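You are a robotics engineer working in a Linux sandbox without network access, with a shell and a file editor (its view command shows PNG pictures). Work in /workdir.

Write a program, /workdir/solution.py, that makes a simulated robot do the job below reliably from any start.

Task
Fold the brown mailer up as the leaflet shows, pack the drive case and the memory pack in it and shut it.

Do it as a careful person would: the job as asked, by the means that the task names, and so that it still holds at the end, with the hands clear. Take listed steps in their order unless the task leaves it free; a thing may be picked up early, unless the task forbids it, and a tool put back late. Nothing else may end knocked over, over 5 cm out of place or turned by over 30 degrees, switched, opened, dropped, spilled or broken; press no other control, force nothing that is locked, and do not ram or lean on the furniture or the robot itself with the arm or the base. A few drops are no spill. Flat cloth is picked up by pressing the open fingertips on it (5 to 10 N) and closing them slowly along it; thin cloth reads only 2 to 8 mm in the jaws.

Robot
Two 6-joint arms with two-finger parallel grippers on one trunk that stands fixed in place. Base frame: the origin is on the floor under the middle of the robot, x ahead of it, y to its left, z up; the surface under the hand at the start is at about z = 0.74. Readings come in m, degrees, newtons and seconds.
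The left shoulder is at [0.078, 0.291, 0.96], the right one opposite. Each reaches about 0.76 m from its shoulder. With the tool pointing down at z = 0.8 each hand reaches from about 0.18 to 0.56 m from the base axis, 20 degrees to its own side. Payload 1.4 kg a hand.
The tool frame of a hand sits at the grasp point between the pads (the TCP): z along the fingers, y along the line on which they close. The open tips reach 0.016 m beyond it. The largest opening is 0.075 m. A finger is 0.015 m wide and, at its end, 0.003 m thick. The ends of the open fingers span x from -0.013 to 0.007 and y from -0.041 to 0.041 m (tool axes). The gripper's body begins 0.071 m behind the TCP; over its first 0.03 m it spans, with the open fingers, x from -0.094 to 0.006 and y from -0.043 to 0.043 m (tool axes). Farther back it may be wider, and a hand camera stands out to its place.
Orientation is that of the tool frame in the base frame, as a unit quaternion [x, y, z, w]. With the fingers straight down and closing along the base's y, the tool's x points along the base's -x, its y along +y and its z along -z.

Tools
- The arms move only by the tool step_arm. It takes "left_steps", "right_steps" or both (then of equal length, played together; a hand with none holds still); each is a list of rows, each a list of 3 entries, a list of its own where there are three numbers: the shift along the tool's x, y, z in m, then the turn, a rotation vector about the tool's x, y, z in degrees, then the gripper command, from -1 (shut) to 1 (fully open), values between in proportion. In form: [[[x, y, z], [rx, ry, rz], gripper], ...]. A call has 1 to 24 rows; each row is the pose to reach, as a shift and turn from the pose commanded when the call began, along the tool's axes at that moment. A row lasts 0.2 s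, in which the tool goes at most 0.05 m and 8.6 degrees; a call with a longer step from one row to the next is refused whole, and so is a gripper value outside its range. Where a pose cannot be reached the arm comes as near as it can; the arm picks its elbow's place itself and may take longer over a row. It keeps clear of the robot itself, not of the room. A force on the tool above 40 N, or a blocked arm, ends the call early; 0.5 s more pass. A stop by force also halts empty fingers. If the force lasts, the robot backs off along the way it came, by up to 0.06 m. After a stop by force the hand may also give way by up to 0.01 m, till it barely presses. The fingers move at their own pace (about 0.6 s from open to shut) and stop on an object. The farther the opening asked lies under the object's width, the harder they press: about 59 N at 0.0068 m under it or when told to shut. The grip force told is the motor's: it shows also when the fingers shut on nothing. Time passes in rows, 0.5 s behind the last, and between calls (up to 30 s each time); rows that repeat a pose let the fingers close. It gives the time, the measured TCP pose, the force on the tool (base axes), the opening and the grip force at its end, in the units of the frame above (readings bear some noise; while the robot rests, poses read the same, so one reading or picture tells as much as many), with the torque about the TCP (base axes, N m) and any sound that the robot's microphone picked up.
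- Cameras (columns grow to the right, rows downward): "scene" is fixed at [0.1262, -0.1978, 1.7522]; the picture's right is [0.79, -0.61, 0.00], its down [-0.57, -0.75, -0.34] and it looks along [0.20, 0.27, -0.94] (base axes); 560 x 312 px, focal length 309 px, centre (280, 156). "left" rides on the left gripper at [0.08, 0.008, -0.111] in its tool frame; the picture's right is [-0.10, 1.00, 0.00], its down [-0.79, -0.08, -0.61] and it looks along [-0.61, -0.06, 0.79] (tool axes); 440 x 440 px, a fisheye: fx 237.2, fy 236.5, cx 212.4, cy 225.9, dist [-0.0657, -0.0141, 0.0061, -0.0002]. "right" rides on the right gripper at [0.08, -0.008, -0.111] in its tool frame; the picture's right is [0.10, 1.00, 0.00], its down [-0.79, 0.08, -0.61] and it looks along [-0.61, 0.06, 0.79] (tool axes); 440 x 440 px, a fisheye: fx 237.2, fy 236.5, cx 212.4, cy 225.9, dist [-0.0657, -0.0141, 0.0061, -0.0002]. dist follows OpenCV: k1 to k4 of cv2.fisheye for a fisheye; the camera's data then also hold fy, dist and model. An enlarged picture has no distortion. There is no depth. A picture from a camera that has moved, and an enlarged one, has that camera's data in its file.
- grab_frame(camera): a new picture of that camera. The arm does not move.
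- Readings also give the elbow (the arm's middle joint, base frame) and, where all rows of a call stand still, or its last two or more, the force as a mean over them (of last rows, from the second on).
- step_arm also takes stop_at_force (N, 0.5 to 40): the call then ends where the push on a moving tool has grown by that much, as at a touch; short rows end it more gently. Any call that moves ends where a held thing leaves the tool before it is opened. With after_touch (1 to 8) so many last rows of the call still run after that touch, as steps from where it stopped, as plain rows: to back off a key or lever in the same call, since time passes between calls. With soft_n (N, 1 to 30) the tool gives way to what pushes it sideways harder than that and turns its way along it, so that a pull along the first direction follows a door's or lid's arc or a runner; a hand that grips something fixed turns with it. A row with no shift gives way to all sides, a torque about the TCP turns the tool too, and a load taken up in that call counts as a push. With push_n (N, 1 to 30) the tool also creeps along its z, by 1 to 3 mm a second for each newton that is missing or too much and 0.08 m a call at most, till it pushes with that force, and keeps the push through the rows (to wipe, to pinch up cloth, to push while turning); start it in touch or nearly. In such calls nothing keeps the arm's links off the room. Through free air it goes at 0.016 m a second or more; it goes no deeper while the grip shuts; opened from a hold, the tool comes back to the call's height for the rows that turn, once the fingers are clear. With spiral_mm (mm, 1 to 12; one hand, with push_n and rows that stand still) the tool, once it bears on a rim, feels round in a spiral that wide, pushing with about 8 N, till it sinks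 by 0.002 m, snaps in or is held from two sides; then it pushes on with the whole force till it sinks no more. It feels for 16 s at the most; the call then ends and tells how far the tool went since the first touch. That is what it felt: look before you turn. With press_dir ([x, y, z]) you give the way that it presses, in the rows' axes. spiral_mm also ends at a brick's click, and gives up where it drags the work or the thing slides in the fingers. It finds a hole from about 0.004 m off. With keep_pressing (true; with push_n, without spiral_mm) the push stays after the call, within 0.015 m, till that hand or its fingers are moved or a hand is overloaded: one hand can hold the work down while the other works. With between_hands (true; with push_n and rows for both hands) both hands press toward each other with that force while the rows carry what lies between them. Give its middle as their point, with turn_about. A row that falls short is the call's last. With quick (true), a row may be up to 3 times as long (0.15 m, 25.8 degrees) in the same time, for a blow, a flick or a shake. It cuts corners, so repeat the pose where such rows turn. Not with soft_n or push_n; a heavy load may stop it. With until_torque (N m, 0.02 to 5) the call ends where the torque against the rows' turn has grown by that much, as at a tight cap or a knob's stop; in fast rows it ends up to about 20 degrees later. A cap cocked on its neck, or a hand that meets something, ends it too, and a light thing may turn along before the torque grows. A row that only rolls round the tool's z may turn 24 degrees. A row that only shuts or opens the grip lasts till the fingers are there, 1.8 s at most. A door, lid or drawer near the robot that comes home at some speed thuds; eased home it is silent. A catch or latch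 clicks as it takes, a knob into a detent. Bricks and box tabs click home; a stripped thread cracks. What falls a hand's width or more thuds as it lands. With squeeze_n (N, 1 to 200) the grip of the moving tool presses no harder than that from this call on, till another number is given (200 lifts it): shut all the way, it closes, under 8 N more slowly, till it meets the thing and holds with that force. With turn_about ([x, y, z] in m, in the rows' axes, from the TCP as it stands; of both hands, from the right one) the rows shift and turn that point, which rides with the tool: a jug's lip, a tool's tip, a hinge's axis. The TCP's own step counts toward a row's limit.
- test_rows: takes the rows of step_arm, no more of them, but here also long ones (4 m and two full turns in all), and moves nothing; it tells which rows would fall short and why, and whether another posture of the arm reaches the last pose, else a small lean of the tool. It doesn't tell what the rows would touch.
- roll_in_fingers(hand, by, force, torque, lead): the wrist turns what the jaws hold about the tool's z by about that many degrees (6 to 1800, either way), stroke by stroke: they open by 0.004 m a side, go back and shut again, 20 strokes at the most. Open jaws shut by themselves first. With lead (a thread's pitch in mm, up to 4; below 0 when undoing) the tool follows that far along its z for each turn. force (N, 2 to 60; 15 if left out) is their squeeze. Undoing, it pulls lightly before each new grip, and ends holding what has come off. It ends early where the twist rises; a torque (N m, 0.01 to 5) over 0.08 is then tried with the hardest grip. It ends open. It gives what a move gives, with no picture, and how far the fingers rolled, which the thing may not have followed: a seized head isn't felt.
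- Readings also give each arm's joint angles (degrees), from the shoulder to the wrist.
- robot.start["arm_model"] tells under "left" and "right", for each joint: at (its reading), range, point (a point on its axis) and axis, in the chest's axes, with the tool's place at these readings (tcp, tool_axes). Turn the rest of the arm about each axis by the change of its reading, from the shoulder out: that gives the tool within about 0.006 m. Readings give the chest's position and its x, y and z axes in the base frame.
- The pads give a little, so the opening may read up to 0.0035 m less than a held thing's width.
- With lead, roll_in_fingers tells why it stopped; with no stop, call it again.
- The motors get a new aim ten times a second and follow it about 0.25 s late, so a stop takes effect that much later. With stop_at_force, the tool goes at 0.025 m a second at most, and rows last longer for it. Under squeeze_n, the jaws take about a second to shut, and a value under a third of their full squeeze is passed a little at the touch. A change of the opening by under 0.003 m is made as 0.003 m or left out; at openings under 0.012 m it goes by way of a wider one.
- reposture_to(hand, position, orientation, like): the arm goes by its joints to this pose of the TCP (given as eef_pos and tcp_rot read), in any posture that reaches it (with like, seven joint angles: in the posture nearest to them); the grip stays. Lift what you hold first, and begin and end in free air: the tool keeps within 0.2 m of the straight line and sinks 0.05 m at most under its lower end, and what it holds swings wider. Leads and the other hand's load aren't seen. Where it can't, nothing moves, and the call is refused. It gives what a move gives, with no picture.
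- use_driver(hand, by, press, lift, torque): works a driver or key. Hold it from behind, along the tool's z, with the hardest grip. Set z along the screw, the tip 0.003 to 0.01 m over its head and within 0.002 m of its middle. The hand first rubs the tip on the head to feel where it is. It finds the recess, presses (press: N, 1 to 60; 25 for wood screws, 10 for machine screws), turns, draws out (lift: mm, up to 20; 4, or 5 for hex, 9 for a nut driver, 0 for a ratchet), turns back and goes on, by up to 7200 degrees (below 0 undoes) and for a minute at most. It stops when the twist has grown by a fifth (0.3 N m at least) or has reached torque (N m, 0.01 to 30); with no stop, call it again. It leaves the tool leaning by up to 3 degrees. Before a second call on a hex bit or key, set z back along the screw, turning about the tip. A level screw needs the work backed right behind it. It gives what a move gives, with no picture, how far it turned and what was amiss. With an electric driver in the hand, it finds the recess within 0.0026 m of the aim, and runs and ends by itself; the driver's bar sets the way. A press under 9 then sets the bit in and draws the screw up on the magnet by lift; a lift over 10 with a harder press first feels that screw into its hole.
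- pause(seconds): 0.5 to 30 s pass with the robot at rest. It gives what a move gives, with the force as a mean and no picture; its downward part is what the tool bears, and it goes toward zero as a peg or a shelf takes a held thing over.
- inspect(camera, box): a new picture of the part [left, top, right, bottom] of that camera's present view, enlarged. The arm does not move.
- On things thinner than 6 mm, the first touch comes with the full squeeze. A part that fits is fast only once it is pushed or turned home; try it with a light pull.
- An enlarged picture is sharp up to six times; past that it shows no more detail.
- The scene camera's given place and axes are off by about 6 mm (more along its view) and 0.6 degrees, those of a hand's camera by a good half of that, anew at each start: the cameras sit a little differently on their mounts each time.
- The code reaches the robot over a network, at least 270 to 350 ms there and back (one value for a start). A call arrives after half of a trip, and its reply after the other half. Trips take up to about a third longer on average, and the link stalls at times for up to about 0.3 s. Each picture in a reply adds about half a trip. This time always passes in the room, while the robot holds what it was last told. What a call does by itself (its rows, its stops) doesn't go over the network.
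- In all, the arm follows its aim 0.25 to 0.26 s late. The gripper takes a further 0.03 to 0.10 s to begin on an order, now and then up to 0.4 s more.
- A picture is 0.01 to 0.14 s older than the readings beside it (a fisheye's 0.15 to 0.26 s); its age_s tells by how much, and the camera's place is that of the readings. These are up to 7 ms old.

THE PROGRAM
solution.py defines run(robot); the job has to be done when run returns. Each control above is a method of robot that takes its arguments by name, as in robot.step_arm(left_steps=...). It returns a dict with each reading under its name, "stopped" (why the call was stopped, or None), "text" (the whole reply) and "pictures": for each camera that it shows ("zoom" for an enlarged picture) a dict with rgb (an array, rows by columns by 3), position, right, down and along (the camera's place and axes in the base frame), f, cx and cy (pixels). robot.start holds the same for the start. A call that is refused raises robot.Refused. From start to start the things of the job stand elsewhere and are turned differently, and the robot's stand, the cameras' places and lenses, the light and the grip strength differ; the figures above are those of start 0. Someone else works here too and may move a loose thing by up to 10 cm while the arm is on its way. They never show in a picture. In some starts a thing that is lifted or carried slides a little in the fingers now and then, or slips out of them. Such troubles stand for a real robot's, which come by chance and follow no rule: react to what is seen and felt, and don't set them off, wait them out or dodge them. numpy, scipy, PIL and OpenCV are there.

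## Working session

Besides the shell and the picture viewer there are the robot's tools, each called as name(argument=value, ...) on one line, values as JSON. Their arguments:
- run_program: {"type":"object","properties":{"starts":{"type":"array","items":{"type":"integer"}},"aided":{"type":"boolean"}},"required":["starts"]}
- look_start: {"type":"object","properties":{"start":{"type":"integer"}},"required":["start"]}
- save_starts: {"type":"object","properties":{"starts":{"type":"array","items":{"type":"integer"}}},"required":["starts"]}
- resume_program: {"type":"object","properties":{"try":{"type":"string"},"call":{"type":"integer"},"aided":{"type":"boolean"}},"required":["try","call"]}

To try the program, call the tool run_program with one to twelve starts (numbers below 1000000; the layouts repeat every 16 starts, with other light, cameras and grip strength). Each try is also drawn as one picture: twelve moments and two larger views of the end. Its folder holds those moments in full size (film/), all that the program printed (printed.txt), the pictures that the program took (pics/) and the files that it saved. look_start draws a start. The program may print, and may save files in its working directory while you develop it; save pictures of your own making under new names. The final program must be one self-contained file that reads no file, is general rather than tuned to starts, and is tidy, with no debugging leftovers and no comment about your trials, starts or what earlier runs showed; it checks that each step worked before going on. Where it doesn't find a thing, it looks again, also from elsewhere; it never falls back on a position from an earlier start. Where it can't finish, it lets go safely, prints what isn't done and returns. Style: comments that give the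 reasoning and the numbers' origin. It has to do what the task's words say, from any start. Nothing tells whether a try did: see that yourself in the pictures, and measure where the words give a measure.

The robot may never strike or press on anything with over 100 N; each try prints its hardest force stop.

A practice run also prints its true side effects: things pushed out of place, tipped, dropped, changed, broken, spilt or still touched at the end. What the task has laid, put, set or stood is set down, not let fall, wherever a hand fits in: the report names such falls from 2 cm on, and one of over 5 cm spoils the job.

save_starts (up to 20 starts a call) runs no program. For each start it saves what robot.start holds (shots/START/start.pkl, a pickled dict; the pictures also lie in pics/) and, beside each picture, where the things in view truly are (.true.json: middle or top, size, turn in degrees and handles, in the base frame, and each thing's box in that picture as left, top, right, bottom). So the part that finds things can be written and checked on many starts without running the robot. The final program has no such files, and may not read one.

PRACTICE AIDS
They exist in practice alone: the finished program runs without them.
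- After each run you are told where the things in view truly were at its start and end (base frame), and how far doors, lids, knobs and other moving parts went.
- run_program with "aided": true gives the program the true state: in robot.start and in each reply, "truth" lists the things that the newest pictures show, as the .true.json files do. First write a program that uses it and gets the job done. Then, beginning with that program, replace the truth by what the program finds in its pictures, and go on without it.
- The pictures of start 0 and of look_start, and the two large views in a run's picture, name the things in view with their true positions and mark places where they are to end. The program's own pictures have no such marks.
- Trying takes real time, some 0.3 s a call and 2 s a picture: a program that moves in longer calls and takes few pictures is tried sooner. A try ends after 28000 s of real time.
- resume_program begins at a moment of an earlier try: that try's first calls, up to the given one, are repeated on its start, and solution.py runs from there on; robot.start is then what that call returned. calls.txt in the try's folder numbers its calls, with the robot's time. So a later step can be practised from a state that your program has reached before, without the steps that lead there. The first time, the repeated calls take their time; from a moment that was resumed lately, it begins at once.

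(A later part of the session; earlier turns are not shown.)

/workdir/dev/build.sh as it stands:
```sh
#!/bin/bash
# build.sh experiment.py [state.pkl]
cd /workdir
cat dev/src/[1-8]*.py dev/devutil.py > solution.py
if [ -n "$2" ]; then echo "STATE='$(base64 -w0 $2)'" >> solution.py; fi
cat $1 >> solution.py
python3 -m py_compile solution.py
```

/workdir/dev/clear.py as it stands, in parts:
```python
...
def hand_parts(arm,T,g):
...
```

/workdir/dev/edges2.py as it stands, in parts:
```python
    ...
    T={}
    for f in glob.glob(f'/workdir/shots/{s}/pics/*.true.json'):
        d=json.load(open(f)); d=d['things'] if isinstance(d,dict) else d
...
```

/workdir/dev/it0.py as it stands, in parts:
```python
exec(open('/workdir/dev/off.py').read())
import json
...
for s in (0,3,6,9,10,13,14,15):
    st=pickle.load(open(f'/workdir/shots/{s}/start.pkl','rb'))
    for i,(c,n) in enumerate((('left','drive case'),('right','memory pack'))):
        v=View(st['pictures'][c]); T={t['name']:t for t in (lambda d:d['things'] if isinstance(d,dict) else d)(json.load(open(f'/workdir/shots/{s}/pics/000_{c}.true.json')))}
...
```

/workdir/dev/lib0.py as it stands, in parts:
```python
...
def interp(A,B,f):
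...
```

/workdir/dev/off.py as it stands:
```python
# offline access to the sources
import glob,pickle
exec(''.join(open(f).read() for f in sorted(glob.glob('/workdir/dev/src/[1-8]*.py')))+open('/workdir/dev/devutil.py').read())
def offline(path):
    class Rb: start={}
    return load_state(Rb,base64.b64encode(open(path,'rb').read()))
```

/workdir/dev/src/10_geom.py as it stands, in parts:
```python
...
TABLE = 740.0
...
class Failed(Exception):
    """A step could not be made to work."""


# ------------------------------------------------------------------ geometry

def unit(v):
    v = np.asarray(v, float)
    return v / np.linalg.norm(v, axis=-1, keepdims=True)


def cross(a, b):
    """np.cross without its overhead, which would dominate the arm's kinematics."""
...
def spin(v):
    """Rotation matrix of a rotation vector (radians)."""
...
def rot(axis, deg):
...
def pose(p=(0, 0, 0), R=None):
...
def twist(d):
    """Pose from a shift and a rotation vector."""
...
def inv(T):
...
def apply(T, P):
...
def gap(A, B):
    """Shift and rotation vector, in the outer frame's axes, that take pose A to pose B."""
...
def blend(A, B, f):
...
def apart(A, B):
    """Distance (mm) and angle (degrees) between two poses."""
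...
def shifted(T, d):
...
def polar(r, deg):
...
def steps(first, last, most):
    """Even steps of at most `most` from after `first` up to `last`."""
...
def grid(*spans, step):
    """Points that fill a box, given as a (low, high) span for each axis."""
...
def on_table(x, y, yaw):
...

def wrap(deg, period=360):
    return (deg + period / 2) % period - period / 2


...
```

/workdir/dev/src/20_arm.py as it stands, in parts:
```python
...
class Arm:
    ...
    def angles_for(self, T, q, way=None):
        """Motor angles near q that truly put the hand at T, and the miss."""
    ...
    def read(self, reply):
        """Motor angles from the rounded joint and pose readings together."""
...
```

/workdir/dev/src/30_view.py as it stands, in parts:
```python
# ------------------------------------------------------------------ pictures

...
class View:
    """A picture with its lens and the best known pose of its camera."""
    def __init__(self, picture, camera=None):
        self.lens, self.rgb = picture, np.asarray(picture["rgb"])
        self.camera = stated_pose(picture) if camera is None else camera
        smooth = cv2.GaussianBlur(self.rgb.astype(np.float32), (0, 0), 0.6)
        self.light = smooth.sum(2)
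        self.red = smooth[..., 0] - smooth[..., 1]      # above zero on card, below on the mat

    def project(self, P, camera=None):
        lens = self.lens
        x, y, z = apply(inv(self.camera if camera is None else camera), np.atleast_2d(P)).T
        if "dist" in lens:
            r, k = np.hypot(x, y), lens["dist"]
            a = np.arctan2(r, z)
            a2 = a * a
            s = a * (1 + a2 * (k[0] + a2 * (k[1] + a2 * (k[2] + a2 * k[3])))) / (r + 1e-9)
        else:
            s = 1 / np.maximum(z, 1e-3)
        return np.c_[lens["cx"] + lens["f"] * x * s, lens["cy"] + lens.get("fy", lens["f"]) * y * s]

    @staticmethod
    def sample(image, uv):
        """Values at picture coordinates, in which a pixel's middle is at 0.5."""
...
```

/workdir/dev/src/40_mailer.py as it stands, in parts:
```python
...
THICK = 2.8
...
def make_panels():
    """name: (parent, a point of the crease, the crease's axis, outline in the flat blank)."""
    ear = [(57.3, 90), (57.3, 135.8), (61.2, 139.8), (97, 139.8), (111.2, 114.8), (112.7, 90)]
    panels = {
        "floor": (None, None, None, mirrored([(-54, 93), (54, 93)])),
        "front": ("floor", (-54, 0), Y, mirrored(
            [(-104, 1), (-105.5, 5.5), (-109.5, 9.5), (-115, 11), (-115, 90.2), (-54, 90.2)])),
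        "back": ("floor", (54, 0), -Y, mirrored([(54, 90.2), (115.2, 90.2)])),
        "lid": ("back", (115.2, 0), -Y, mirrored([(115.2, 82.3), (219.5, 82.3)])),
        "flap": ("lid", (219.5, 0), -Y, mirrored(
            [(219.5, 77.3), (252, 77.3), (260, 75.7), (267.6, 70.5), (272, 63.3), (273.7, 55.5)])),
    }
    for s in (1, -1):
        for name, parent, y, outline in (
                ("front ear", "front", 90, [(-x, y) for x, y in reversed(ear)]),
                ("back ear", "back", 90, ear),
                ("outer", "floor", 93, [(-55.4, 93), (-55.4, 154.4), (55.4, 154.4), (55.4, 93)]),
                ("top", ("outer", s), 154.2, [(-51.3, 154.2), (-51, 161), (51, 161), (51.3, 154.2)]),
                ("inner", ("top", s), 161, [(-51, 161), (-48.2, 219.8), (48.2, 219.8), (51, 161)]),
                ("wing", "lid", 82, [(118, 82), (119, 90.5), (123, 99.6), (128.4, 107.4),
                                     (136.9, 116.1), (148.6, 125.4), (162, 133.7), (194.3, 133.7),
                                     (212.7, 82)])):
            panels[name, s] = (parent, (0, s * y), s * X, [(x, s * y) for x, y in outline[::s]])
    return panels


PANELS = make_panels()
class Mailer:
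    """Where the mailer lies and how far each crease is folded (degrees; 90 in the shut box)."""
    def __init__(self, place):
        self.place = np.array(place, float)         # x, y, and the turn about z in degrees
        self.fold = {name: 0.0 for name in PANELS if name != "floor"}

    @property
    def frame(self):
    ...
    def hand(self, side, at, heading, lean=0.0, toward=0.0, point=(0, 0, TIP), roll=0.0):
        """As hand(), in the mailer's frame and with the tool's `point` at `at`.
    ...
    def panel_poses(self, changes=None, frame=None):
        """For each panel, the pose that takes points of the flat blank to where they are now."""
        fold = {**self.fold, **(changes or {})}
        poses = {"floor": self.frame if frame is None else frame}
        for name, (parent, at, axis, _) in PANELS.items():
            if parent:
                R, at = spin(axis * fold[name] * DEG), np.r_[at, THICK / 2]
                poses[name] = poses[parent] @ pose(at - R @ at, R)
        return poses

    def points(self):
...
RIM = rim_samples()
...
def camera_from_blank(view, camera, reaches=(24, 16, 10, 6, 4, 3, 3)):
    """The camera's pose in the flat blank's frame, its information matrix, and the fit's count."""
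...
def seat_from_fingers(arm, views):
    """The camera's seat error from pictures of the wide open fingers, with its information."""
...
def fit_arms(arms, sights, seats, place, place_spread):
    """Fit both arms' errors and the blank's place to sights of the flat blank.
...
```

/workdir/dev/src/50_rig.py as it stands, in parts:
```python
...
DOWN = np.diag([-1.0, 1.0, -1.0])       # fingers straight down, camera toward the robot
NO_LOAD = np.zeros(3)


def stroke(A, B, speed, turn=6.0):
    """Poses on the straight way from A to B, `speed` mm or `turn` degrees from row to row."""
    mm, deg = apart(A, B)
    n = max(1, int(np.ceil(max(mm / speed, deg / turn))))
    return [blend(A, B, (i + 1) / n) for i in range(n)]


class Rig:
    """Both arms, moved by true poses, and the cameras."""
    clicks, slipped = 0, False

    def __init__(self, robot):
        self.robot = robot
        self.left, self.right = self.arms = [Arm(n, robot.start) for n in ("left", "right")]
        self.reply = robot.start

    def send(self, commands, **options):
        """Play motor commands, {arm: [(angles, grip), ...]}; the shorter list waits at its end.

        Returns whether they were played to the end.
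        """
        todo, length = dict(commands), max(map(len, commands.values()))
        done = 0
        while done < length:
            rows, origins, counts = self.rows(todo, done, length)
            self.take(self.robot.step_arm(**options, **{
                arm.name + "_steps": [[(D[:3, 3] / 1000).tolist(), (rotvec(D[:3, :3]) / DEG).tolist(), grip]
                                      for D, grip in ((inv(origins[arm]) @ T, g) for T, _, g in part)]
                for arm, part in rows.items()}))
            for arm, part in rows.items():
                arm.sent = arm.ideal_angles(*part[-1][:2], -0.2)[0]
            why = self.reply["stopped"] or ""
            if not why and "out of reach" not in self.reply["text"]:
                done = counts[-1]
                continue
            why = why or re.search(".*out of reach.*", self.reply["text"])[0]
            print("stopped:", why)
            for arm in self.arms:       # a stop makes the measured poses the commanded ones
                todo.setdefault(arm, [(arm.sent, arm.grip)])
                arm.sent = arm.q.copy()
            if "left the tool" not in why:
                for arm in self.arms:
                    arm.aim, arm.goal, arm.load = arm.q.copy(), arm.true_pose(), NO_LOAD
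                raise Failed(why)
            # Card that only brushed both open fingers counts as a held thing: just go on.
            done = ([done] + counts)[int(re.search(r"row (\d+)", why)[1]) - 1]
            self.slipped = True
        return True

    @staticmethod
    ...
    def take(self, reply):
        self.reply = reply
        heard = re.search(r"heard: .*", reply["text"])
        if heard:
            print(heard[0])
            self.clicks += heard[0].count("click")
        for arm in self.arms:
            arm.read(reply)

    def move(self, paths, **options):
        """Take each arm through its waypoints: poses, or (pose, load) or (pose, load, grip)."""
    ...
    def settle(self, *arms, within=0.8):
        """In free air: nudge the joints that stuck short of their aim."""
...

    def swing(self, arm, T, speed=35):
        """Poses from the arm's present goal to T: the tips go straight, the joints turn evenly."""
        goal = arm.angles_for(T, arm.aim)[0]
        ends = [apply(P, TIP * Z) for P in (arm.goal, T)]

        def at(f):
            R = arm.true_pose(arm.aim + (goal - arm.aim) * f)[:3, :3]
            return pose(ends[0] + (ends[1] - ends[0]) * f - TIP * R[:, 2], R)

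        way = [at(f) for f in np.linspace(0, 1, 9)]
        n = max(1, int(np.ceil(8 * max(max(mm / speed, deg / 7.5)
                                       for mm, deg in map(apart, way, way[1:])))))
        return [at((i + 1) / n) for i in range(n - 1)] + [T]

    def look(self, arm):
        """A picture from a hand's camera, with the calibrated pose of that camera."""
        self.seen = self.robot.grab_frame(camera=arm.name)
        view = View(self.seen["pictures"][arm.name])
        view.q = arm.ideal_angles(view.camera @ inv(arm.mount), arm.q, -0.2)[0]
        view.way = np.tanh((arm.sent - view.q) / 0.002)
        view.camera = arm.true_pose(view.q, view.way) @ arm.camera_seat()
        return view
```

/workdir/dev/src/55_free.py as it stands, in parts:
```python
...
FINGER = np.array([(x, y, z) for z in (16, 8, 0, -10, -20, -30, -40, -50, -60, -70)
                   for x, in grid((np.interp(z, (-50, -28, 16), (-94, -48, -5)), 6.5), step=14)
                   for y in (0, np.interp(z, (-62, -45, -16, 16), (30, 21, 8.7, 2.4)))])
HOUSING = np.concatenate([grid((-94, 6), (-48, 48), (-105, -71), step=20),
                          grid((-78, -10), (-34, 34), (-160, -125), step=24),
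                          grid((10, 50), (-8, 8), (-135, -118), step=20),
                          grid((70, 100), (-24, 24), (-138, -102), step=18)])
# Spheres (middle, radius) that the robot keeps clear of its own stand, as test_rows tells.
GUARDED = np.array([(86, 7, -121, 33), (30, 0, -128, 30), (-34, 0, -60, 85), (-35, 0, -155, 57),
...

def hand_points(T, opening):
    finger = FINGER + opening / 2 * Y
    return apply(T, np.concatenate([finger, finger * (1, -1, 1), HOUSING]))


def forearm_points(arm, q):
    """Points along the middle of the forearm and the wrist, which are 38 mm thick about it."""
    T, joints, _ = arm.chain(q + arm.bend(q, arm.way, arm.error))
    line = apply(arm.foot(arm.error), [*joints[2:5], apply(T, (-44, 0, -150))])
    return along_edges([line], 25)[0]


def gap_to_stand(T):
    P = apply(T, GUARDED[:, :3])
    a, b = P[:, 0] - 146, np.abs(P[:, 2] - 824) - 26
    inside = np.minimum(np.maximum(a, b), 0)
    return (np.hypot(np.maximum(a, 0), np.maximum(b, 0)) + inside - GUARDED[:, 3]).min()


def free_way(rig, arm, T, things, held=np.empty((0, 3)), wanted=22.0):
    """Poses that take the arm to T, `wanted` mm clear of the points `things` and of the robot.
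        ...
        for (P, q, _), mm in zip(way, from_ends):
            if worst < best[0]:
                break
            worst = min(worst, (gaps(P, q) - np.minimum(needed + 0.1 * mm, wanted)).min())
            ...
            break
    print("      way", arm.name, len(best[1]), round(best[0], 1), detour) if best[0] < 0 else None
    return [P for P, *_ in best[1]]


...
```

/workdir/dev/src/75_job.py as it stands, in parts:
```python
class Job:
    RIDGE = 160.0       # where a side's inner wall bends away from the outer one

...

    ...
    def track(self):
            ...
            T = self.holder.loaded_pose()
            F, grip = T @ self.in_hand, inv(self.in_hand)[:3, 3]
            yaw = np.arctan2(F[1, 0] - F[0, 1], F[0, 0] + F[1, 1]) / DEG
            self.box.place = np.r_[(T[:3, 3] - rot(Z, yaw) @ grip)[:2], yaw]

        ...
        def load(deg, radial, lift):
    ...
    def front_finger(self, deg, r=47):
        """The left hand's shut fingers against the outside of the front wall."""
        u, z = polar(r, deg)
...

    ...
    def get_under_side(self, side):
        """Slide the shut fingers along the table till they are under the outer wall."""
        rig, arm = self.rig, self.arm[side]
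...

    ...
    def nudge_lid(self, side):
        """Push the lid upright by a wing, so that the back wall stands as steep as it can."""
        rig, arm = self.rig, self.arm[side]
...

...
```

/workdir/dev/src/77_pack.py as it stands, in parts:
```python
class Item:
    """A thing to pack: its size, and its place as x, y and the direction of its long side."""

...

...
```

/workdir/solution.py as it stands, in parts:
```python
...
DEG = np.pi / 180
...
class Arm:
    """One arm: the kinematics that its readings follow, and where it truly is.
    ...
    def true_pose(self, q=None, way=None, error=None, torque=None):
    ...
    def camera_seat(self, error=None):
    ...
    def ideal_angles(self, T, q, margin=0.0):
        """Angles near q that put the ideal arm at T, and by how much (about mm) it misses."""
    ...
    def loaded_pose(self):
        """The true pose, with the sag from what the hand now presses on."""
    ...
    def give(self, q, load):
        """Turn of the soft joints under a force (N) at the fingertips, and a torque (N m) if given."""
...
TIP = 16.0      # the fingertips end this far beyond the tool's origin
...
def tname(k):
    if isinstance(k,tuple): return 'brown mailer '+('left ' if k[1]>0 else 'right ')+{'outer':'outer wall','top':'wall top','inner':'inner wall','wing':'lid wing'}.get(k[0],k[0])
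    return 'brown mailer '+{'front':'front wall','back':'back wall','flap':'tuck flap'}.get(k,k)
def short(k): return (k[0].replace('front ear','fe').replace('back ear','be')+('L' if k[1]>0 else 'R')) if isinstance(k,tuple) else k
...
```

View /workdir/pics/m.png

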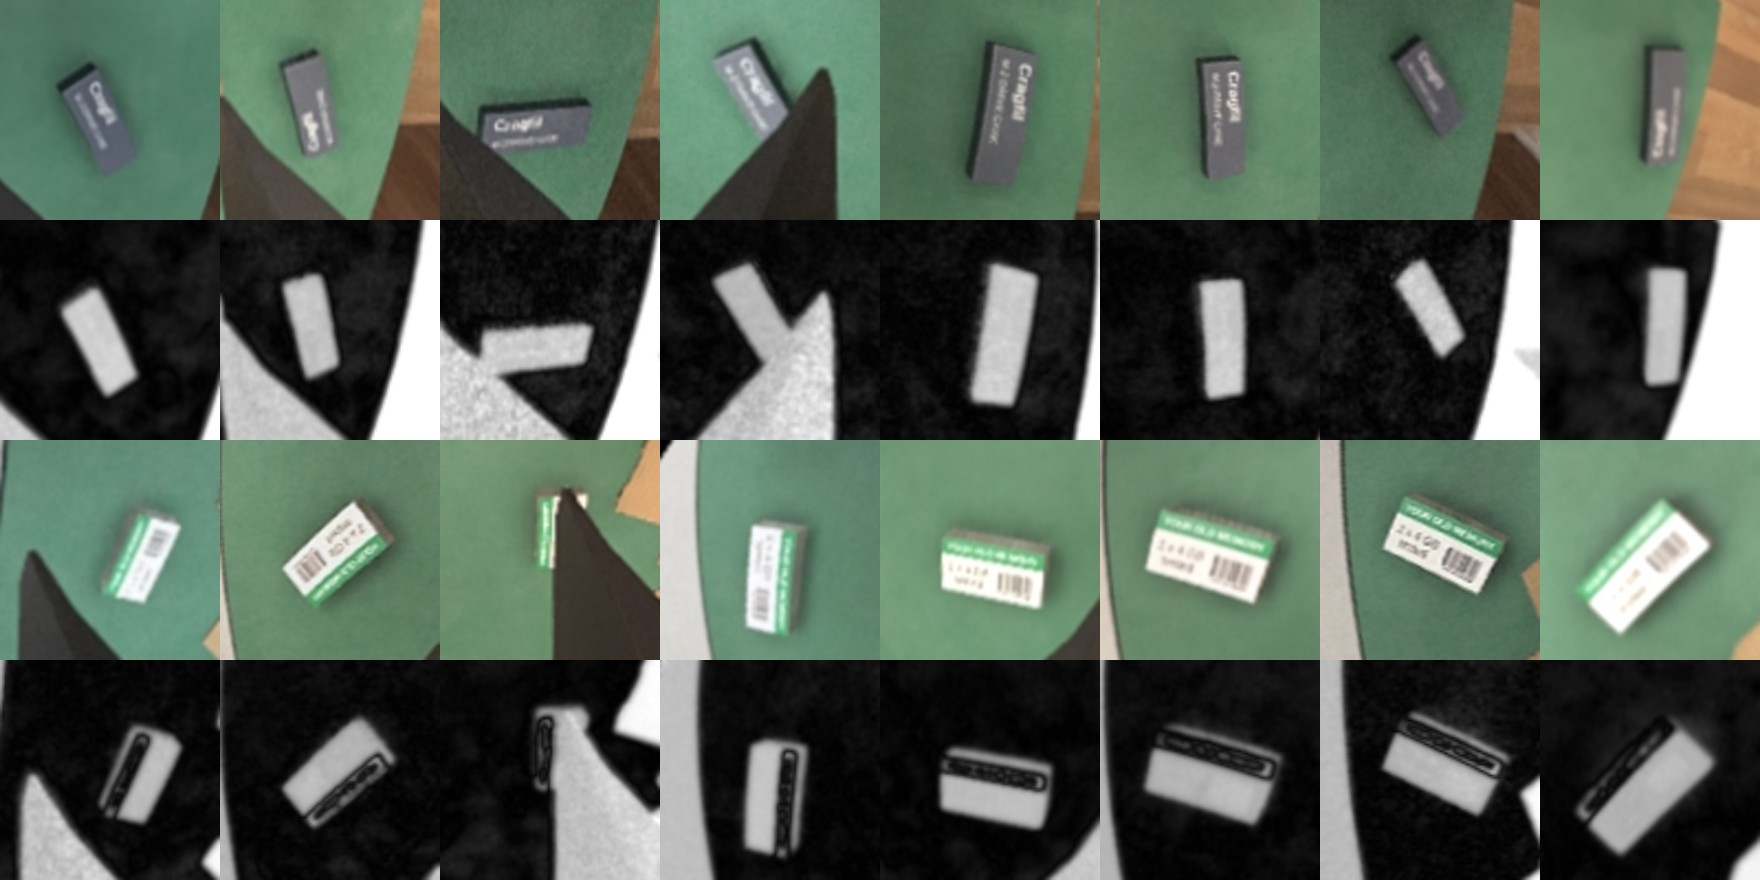

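```bash
cd /workdir; cp -r dev/src dev/src_old; python3 - <<'E'
import re
p='dev/src/30_view.py'; s=open(p).read()
s=s.replace("""        self.red = smooth[..., 0] - smooth[..., 1]      # above zero on card, below on the mat
""","""        self.red = smooth[..., 0] - smooth[..., 1]      # above zero on card, below on the mat
        # Colours are judged against the green mat, which cancels each camera's cast. In log red
        # and log blue over green, grey things then read (0.32, 0.25) and the card (0.62, -0.05).
        tint = np.log((smooth[..., ::2] + 4) / (smooth[..., 1:2] + 4))
        green = (tint[..., 0] < -0.15) & (tint[..., 1] < -0.08)
        green[0, 0] = True
        r, b = np.moveaxis(tint - (np.median(tint[green], 0) if green.mean() > 0.01 else (-.31, -.24)), 2, 0)
        self.smooth, self.bright = smooth, self.light > 1.3 * np.median(self.light[green])
        self.mat = np.hypot(r, b) < 0.13
        self.card = (r > 0.47) & (r - b > 0.42)
        self.grey = (np.hypot(r - 0.32, b - 0.25) < 0.15) & (self.light > 30)
        self.stripe = r < -0.13                         # the memory pack's green
        self.open = np.ones(r.shape, bool)              # where the robot does not hide the room
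""")
open(p,'w').write(s)
E
cat > dev/src/44_survey.py <<'E'
# ------------------------------------------------------------------ finding things on the table

class Plan:
    """A top view of a part of the table, `cell` mm to the pixel; rows go with x, columns with y."""

    def __init__(self, middle=(520, 0), half=(440, 680), cell=4.0):
        self.cell, self.corner = cell, np.subtract(middle, half)
        self.shape = tuple(int(2 * h / cell) + 1 for h in half)
        self.xy = self.corner + cell * np.moveaxis(np.indices(self.shape), 0, 2)

    def lay(self, view, image, height=0.0):
        """What `image` of that view shows at this height over the table; zero where it is hidden."""
        P = np.c_[self.xy.reshape(-1, 2), np.full(self.shape, TABLE + height).ravel()]
        return view.sample(np.float32(image) * view.open, view.project(P)).reshape(self.shape)

    def cover(self, outlines, frame=np.eye(4)):
        """The cells inside polygons that are given in `frame`."""
        mask = np.zeros(self.shape, np.uint8)
        for outline in outlines:
            xy = apply(frame, np.c_[outline, np.zeros(len(outline))])[:, :2]
            cv2.fillPoly(mask, [np.int32(np.round((xy - self.corner)[:, ::-1] / self.cell * 16))], 1, shift=4)
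        return mask > 0

    def distance(self, mask):
        """How far each cell is from the mask."""
        return cv2.distanceTransform(np.uint8(~mask), cv2.DIST_L2, 5) * self.cell

    def match(self, evidence, outlines, turns, allowed=True):
        """Where a shape best covers evidence of +1 and is ringed by -1; the score is 1 at best."""
        radius = max(np.hypot(*np.transpose(o)).max() for o in outlines) + 20
        stencil = Plan((0, 0), [np.ceil(radius / self.cell) * self.cell] * 2, self.cell)
        scores = []
        for turn in turns:
            inside = stencil.cover(outlines, on_table(0, 0, turn))
            ring = ~inside & (stencil.distance(inside) < 14)
            template = np.float32(inside / inside.sum() - ring / ring.sum()) / 2
            scores.append(cv2.filter2D(evidence, -1, template, borderType=cv2.BORDER_CONSTANT) * allowed)
        scores = np.array(scores)
        k, i, j = np.nonzero(scores >= scores.max() - 0.015)    # the peak is flat: take its middle
        places = np.c_[self.xy[i, j], np.asarray(turns)[k]]
        best = places[scores[k, i, j].argmax()]
        off = places - best
        off[:, 2] = wrap(off[:, 2], 180)
        return best + off[np.abs(off).max(1) < 15].mean(0), scores.max()


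BLANK = [panel[3] for panel in PANELS.values()]


def rectangle(x0, x1, y0, y1):
    return [(x0, y0), (x1, y0), (x1, y1), (x0, y1)]


def find_blank(views):
    """The flat blank's rough place from the view that shows it best, and the match's score."""
    plan = Plan()
    return max((plan.match(plan.lay(view, 1.0 * view.card - view.mat), BLANK, range(-180, 180, 4))
                for view in views), key=lambda found: found[1])


class Table:
    """Where the mat ends, and where the leaflet stands on it."""

    def __init__(self, views, blank):
        self.plan = plan = Plan()
        votes = sum(plan.lay(view, view.mat) for view in views)
        green = cv2.morphologyEx(np.uint8(votes > 0.7), cv2.MORPH_OPEN, np.ones((5, 5)))
        hull = cv2.convexHull(np.float32(plan.xy[largest_blob(green | plan.cover(BLANK, blank))]))
        self.top = plan.cover([hull[:, 0]])
        self.inside = plan.distance(~self.top)
        # The leaflet is the largest patch of the top in which no camera sees the mat or the blank.
        covered = self.top & (green == 0) & (plan.distance(plan.cover(BLANK, blank)) > 8)
        leaflet = largest_blob(cv2.morphologyEx(np.uint8(covered), cv2.MORPH_OPEN, np.ones((7, 7))))
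        self.leaflet = plan.distance(leaflet)
        columns = np.nonzero(leaflet.any(0))[0][::3]
        foot = plan.xy[leaflet.argmax(0)[columns], columns]
        # Its sheet rises 255 mm while it leans back by 155.
        self.points = np.concatenate([np.c_[foot + (155 * f, 0), np.full(len(foot), TABLE + 255 * f)]
                                      for f in np.linspace(0, 1, 22)])

    def at(self, image, P):
        """Values of one of the plan's images under the points P."""
        cells = (np.atleast_2d(P)[:, :2] - self.plan.corner) / self.plan.cell
        return map_coordinates(image, cells.T, order=1)


def largest_blob(mask):
    _, labels, stats, _ = cv2.connectedComponentsWithStats(np.uint8(mask))
    return labels == 1 + np.argmax(np.r_[stats[1:, cv2.CC_STAT_AREA], 0])


class Item:
    """A thing to pack: its size, and its place as x, y and the direction of its long side."""

    def __init__(self, name, size, white):
        self.name, self.size, self.white, self.place = name, np.array(size, float), white, None
        self.outline = rectangle(*np.outer(size[:2], (-0.5, 0.5)).ravel())

    def points(self):
        a, b, c = self.size
        return apply(on_table(*self.place), grid((-a / 2, a / 2), (-b / 2, b / 2), (0, c), step=16))

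    def find(self, views, plan, allowed=True):
        """The item's place in the plan and the match's score.

        At half its height, its outline lies evenly about its middle from wherever it is seen.
        """
        evidence = weight = 0
        for view in views:
            own = view.grey & view.bright | view.stripe if self.white else view.grey & ~view.bright
            evidence += plan.lay(view, 1.0 * own - (view.card | view.mat & ~view.bright), self.size[2] / 2)
            weight += plan.lay(view, view.light > 30, self.size[2] / 2)
        return plan.match(np.float32(evidence / np.maximum(weight, 1)), [self.outline],
                          np.arange(-90, 90, 1.5 * plan.cell), allowed)


E
cat > dev/sv1.py <<'E'
exec(open('/workdir/dev/off.py').read())
exec(open('/workdir/dev/src/44_survey.py').read())
import json,time
for s in range(16):
    st=pickle.load(open(f'/workdir/shots/{s}/start.pkl','rb')); v=View(st['pictures']['scene'])
    T={}
    for f in glob.glob(f'/workdir/shots/{s}/pics/*.true.json'):
        d=json.load(open(f)); T.update({t['name']:t for t in (d['things'] if isinstance(d,dict) else d)})
    tp=lambda n,o=0:np.r_[np.array(T[n]['centre'][:2])*1000,T[n]['yaw']+o]
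    t0=time.time(); p,sc=find_blank([v]); t1=time.time(); out=[f'{p-tp("brown mailer",90)} {sc:.2f}']
    for it in (Item('memory pack',(84,44,17),True),Item('drive case',(104,38,16),False)):
        p,sc=it.find([v],Plan()); e=p-tp(it.name); e[2]=wrap(e[2],180); out.append(f'{e} {sc:.2f}')
    print(s,' | '.join(out),round(t1-t0,1),round(time.time()-t1,1))
E
python3 dev/sv1.py
```

```text
0 [ 4.  0. -1.] 0.70 | [ 1. -3. -1.] 0.72 | [-268.   79.   53.] 0.52 0.4 0.2
1 [7. 0. 1.] 0.66 | [ 3.  -2.3 -2. ] 0.70 | [-1.  7. -1.] 0.74 0.4 0.2
2 [-11.   2.   1.] 0.81 | [-18.   3.   4.] 0.72 | [-11.   0.  -1.] 0.77 0.3 0.2
3 [-1. -3.  1.] 0.59 | [ -4. -11.   1.] 0.72 | [-102. -121.  -13.] 0.56 0.3 0.2
4 [13.5  5.   0. ] 0.69 | [10.3  4.   2. ] 0.73 | [166.7 -44.7 -76. ] 0.51 0.3 0.2
5 [-1.6  7.2 -1. ] 0.59 | [-6. -3. -3.] 0.66 | [-2.  0.  0.] 0.74 0.3 0.2
6 [  3. -22.  -1.] 0.77 | [  1. -21.  -2.] 0.74 | [ 111. -122.  -50.] 0.51 0.3 0.2
7 [ 1.3 -3.7 -1. ] 0.81 | [ 2.8 -4.6 -3.6] 0.71 | [ 0. -5.  0.] 0.76 0.3 0.2
8 [20. -6. -1.] 0.69 | [22. -8. -2.] 0.73 | [16.3 -5.3 -3. ] 0.75 0.4 0.2
9 [ 1. -8. -1.] 0.78 | [344. 493. -79.] 0.56 | [ 2. -9. -2.] 0.75 0.4 0.2
10 [-19.   6.   1.] 0.65 | [237.4 467.2   8.8] 0.54 | [233.  -89.   69.5] 0.54 0.3 0.2
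11 [16.4 13.8  0. ] 0.49 | [16.  4.  7.] 0.58 | [12.  9.  1.] 0.73 0.3 0.2
12 [-13.   1.   1.] 0.77 | [-15.   0.   1.] 0.73 | [-12.   2.  -2.] 0.79 0.3 0.2
13 [  7.7 -15.3   1. ] 0.74 | [317.  572.   18.5] 0.52 | [-109.4  -57.8  -14.6] 0.52 0.3 0.2
14 [-2. 13.  2.] 0.53 | [  9.  10. -18.] 0.56 | [  96.1 -489.7  -39.3] 0.49 0.3 0.2
15 [ 0.  7. -2.] 0.62 | [380.1 438.4 -54.1] 0.52 | [  97. -497.   -7.] 0.54 0.3 0.2
```

```bash
cd /workdir; cat > dev/p14.py <<'E'
exec(open('/workdir/dev/off.py').read())
rig,d=offline('dev/cal.pkl'); L,R=rig.arms
q0=L.angles_for(hand((380,330,880),0),L.home)[0]
for x,y in ((270,330),(320,400),(400,260),(400,470),(500,330),(560,260),(560,400),(620,330)):
    out=[]
    for lean in (0,15,30,42):
        s=''
        for h in range(-180,180,15):
            T=on_table(x,y,h)@hand(1*Z,0,lean)
            m=max(L.angles_for(shifted(T,z*Z),q0)[1] for z in (0,60))
            s+='x' if m>1 else ('b' if gap_to_stand(T)<3 else '.')
            if h==-15: s+='|'
        out.append(s)
    print(x,y,'  '.join(out))
E
python3 dev/p14.py
```

```text
Traceback (most recent call last):
  File "/workdir/dev/p14.py", line 2, in <module>
    rig,d=offline('dev/cal.pkl'); L,R=rig.arms
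          ~~~~~~~^^^^^^^^^^^^^^^
  File "<string>", line 6, in offline
  File "<string>", line 1586, in load_state
KeyError: 'arms'
```

```bash
cd /workdir; sed -i "s#dev/cal.pkl#runs/016_start3/s0.pkl#" dev/p14.py; python3 dev/p14.py
```

```text
270 330 xxxx........|..........xx  xxxxx.....bb|bbbb.....xxx  xxxxxx...bbb|bbbb....xxxx  xxxxxxx..bbx|xxxb...xxxxx
320 400 xxxxxx......|..........xx  xxxxxx......|..........xx  xxxxxxx.....|bb.......xxx  xxxxxxxx...b|bb......xxxx
400 260 xxxx........|........xxxx  xxxx........|........xxxx  xxxxx.......|.......xxxxx  xxxxxx......|......xxxxxx
400 470 xxxxxx......|..........xx  xxxxxxx.....|..........xx  xxxxxxx.....|.........xxx  xxxxxxxx....|.........xxx
500 330 xxxxx.......|.........xxx  xxxxx.......|........xxxx  xxxxxx......|........xxxx  xxxxxx......|.......xxxxx
560 260 xxxx.....xxx|xxxx....xxxx  xxxx........|........xxxx  xxxxxx......|.......xxxxx  xxxxxx......|......xxxxxx
560 400 xxxxx....xxx|xxxxxx...xxx  xxxxx.......|.........xxx  xxxxxxx.....|........xxxx  xxxxxxx.....|.......xxxxx
620 330 xxxxxxxxxxxx|xxxxxxxxxxxx  xxxxxxxxxxxx|xxxxxxxxxxxx  xxxxxxxx....|.....xxxxxxx  xxxxxxxx....|......xxxxxx
```

```bash
cd /workdir/dev/src; python3 - <<'E'
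s=open('10_geom.py').read()
s=s.replace('''    """A step could not be made to work."""
''','''    """A step could not be made to work."""


class Slipped(Failed):
    """What a hand carried has left it."""


def require(condition, otherwise):
    if not condition:
        raise Failed(otherwise)
''')
open('10_geom.py','w').write(s)

s=open('40_mailer.py').read()
s=s.replace('"floor": (None, None, None, mirrored','"floor": (None, None, -Y, mirrored')
s=s.replace('''        self.fold = {name: 0.0 for name in PANELS if name != "floor"}
''','''        self.fold = dict.fromkeys(PANELS, 0.0)
        self.pivot = -54.0      # the floor's own "fold" is its tilt about the line x = pivot
''')
s=s.replace('''        poses = {"floor": self.frame if frame is None else frame}
        for name, (parent, at, axis, _) in PANELS.items():
            if parent:
                R, at = spin(axis * fold[name] * DEG), np.r_[at, THICK / 2]
                poses[name] = poses[parent] @ pose(at - R @ at, R)
        return poses
''','''        poses, base = {}, self.frame if frame is None else frame
        for name, (parent, at, axis, _) in PANELS.items():
            R = spin(axis * fold[name] * DEG)
            at = np.array([*at, THICK / 2]) if parent else self.pivot * X
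            poses[name] = poses.get(parent, base) @ pose(at - R @ at, R)
        return poses
''')
open('40_mailer.py','w').write(s)

s=open('50_rig.py').read()
s=s.replace('''    clicks, slipped = 0, False

''','''
''')
s=s.replace('''        self.reply = robot.start

''','''        self.clicks, self.carrying = 0, False
        self.scene, self.scene_fix = View(robot.start["pictures"]["scene"]), np.eye(4)
        self.take(robot.start)

''')
s=s.replace('''shorter list waits at its end.

        Returns whether they were played to the end.
        """''','''shorter list waits at its end."""''')
s=s.replace('''            print("stopped:", why)
''','''            print("stopped:", why)  # dbg
''')
s=s.replace('''            if "left the tool" not in why:
                for arm in self.arms:
                    arm.aim, arm.goal, arm.load = arm.q.copy(), arm.true_pose(), NO_LOAD
                raise Failed(why)
''','''            if "left the tool" not in why or self.carrying:
                for arm in self.arms:
                    arm.aim, arm.goal, arm.load = arm.q.copy(), arm.true_pose(), NO_LOAD
                raise (Slipped if "left the tool" in why else Failed)(why)
''')
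s=s.replace('''            self.slipped = True
        return True
''','')
s=s.replace("            print(heard[0])\n","            print(heard[0])  # dbg\n")
i=s.index("    def swing(self")
s=s[:i]+'''    def look(self, arm):
        """A picture from a hand's camera, with the calibrated pose of that camera."""
        reply = self.robot.grab_frame(camera=arm.name)
        saw(reply)  # dbg
        view = View(reply["pictures"][arm.name])
        view.arm, view.q = arm, arm.ideal_angles(view.camera @ inv(arm.mount), arm.q, -0.2)[0]
        view.way = np.tanh((arm.sent - view.q) / 0.002)
        T = arm.loaded_pose() if arm.load.any() else arm.true_pose(view.q, view.way)
        view.camera = T @ arm.camera_seat()
        for each in self.arms:
            hide_arm(view, each, T if each is arm else each.true_pose())
        return view

    def overview(self, P=None):
        """A picture from the scene camera, enlarged to what surrounds the points P."""
        if P is None:
            reply = self.robot.grab_frame(camera="scene")
        else:
            uv, size = self.scene.project(P), self.scene.light.shape[::-1]
            low, high = np.clip(uv.min(0) - 22, 0, np.subtract(size, 60)), np.clip(uv.max(0) + 22, 60, size)
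            reply = self.robot.inspect(camera="scene", box=[int(c) for c in (*low, *high)])
        saw(reply)  # dbg
        view = View(reply["pictures"]["scene" if P is None else "zoom"])
        view.camera = self.scene_fix @ view.camera
        for arm in self.arms:
            hide_arm(view, arm, arm.true_pose())
        return view


'''
s=s.replace('''NO_LOAD = np.zeros(3)
''','''NO_LOAD = np.zeros(3)
OPEN, SHUT = 1.0, -1.0


def grip_for(opening):
    return opening / 37.5 - 1


def hand(tip, heading, lean=0.0, toward=0.0):
    """Tool pose with the fingertips at `tip`.

    The camera looks toward `heading` (degrees about z); the fingers point down, and by `lean`
    degrees toward the direction `toward`.
    """
    R = rot(rot(Z, toward) @ -Y, lean) @ rot(Z, heading) @ DOWN
    return pose(np.asarray(tip, float) - TIP * R[:, 2], R)
''')
open('50_rig.py','w').write(s)

s=open('55_free.py').read().lstrip('\n')
s=s.replace('''HOUSING = np.concatenate([grid((-94, 6), (-48, 48), (-105, -71), step=20),
                          grid((-78, -10), (-34, 34), (-160, -125), step=24),
                          grid((10, 50), (-8, 8), (-135, -118), step=20),
                          grid((70, 100), (-24, 24), (-138, -102), step=18)])
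''','''HOUSING = [grid((-94, 6), (-48, 48), (-105, -71), step=20),         # the fingers' runners
           grid((-78, -10), (-34, 34), (-160, -105), step=24),      # the motor
           grid((-10, 70), (-8, 8), (-135, -118), step=20),         # the camera's stalk
           grid((70, 100), (-24, 24), (-138, -102), step=18)]       # the camera
''')
s=s.replace('''def hand_points(T, opening):
    finger = FINGER + opening / 2 * Y
    return apply(T, np.concatenate([finger, finger * (1, -1, 1), HOUSING]))
''','''def hand_parts(opening):
    finger = FINGER + opening / 2 * Y
    return [finger, finger * (1, -1, 1), *HOUSING]


def hand_points(T, opening):
    return apply(T, np.concatenate(hand_parts(opening)))
''')
s=s.replace('''def forearm_points(arm, q):''','''def forearm_points(arm, q, first=2):''').replace("[*joints[2:5],","[*joints[first:5],")
s=s.replace('''def gap_to_stand''','''def hide_arm(view, arm, T):
    """Mark the part of the picture that the arm, with its hand at T, covers."""
    mask, eye = np.zeros(view.open.shape, np.uint8), view.camera[:3, 3]
    for part in hand_parts(arm.opening):
        P = apply(T, part)
        if np.linalg.norm(P - eye, axis=1).min() > 30 and ((P - eye) @ view.camera[:3, 2]).min() > 0:
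            cv2.fillConvexPoly(mask, cv2.convexHull(np.int32(view.project(P))), 1)
    P = forearm_points(arm, arm.q, 1)
    for uv, away in zip(view.project(P), P - eye):
        if away @ view.camera[:3, 2] > 50:
            cv2.circle(mask, tuple(map(int, uv)), int(view.lens["f"] * 50 / np.linalg.norm(away)), 1, -1)
    view.open &= cv2.dilate(mask, np.ones((9, 9))) == 0


def gap_to_stand''')
s=s.replace("if best[0] < 0 else None","if best[0] < 0 else None  # dbg")
open('55_free.py','w').write(s+"\n\n")
E
rm 70_fold.py 75_job.py
cat > 60_calib.py <<'E'
# ------------------------------------------------------------------ calibration

def fly(rig, goals):
    """Take arms straight to poses that lie well above everything on the table."""
    rig.move({arm: [row[0] for row in swing(arm, arm.goal, arm.aim, T, 35)[0]] + [T]
              for arm, T in goals.items()})


def park(rig, *arms):
    fly(rig, {arm: hand((280, 430 * arm.side, 960), 0) for arm in arms})


def spot_blank(rig):
    """The flat blank's rough place. If the scene camera does not show it well, the hands look."""
    park(rig, *rig.arms)
    place, score = find_blank([rig.overview()])
    for arm in rig.arms:
        if score < 0.55:        # a blank in full view scores 0.7 to 0.8
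            fly(rig, {arm: hand((380, 60 * arm.side, 960), -30 * arm.side)})
            place, score = max((place, score), find_blank([rig.look(arm)]), key=lambda found: found[1])
            park(rig, arm)
    require(score > 0.4, "the flat mailer was not found")
    return place


def sight_blank(view, place, widely):
    """The camera's pose in the blank's frame, its information, and the edge points that agree."""
    guess = inv(on_table(*place)) @ view.camera
    tilts = [(0, 0), (4, 0), (-4, 0), (0, 4), (0, -4)] if widely else [(0, 0)]
    return max((camera_from_blank(view, guess @ twist(np.array([0, 0, 0, a, b, 0]) * DEG))
                for a, b in tilts), key=lambda fit: fit[2])


def calibrate(rig, place):
    """Picture the flat blank from several postures of each arm and fit the arms' errors.

    Returns the blank's place and the pictures, with their cameras' poses set right.
    """
    sights, seats, views = [], {}, []
    middle, spread = apply(on_table(*place), (60, 0, 0)), np.array([12, 12, 1.])
    for arm in rig.arms:
        s, own = arm.side, []
        # (x and y from the blank's middle, height, heading, lean, toward), as for the left arm
        for dx, dy, z, heading, lean, toward in (
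                (-90, 120, 130, -50, 0, 0), (-120, 20, 70, -10, 25, 0), (-60, 150, 60, -110, 35, -90),
                (20, 100, 90, -150, 10, -120), (-20, 30, 70, -70, 20, -30), (-130, -40, 70, 30, 30, -40),
                (-80, 80, 100, 10, 20, -100)):
            # Where the blank lies too near or too far, the posture moves toward the table's middle.
            poses = [hand(middle + f * ((430, 30 * s, TABLE) - middle) + (dx, s * dy, z + 20 * f),
                          s * heading, lean, s * toward) for f in (0, 0.3, 0.6, 1)]
            poses = [T for T in poses if arm.angles_for(T, arm.aim)[1] < 1 and gap_to_stand(T) > 15]
            if not poses:
                print("skip", arm.name, dx, dy)  # dbg
                continue
            fly(rig, {arm: poses[0]})
            view = rig.look(arm)
            camera, info, count = sight_blank(view, place, not own)
            print(arm.name[0], count, end=' ')  # dbg
            if count > 100:
                own.append(view)
                sights.append((arm, view.q, view.way, camera, info))
                if len(own) == 1:
                    place = fit_arms(rig.arms, sights, seats, place, spread)[0]
        park(rig, arm)
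        require(len(own) >= 4, "the hand's camera did not find the flat mailer")
        seats[arm] = seat_from_fingers(arm, own)
        views += own
    place, misfit = fit_arms(rig.arms, sights, seats, place, spread)
    print("calibration", place, misfit.reshape(-1, 6).std(0), np.abs(misfit).max().round(1))  # dbg
    for arm in rig.arms:
        arm.goal = arm.true_pose(arm.aim)
    for view in views:
        view.camera = view.arm.true_pose(view.q, view.way) @ view.arm.camera_seat()
    return place, views


def survey(rig):
    """Find the blank, calibrate arms and cameras on it, and map the table."""
    for _ in range(3):
        rough = spot_blank(rig)
        try:
            place, views = calibrate(rig, rough)
            # Had someone moved the blank meanwhile, the pictures would not belong together.
            moved = spot_blank(rig) - rough
            require(np.hypot(*moved[:2]) < 7 and abs(wrap(moved[2])) < 5, "the mailer was moved")
            scene = rig.overview(Mailer(rough).points())
            camera, _, count = sight_blank(scene, rough, False)
            if count > 100:
                rig.scene_fix = on_table(*place) @ camera @ inv(scene.camera)
            else:
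                rig.scene_fix = on_table(*place) @ inv(on_table(*rough))
            print('scene', count, gap(scene.camera, rig.scene_fix @ scene.camera) / np.r_[1, 1, 1, [DEG] * 3])  # dbg
            views.append(rig.overview())
            return Mailer(place), Table(views, on_table(*place)), views
        except Failed as why:
            print(f"Calibrating again: {why}.")
            for arm in rig.arms:
                arm.error = Arm.USUAL.copy()
                arm.goal = arm.true_pose(arm.aim)
    raise Failed("the arms could not be calibrated on the flat mailer")


E
cat > 70_work.py <<'E'
# ------------------------------------------------------------------ what all steps share

BENCH = (420, 0, 0)     # where the mailer is worked on once its walls stand: in both arms' reach


class Work:
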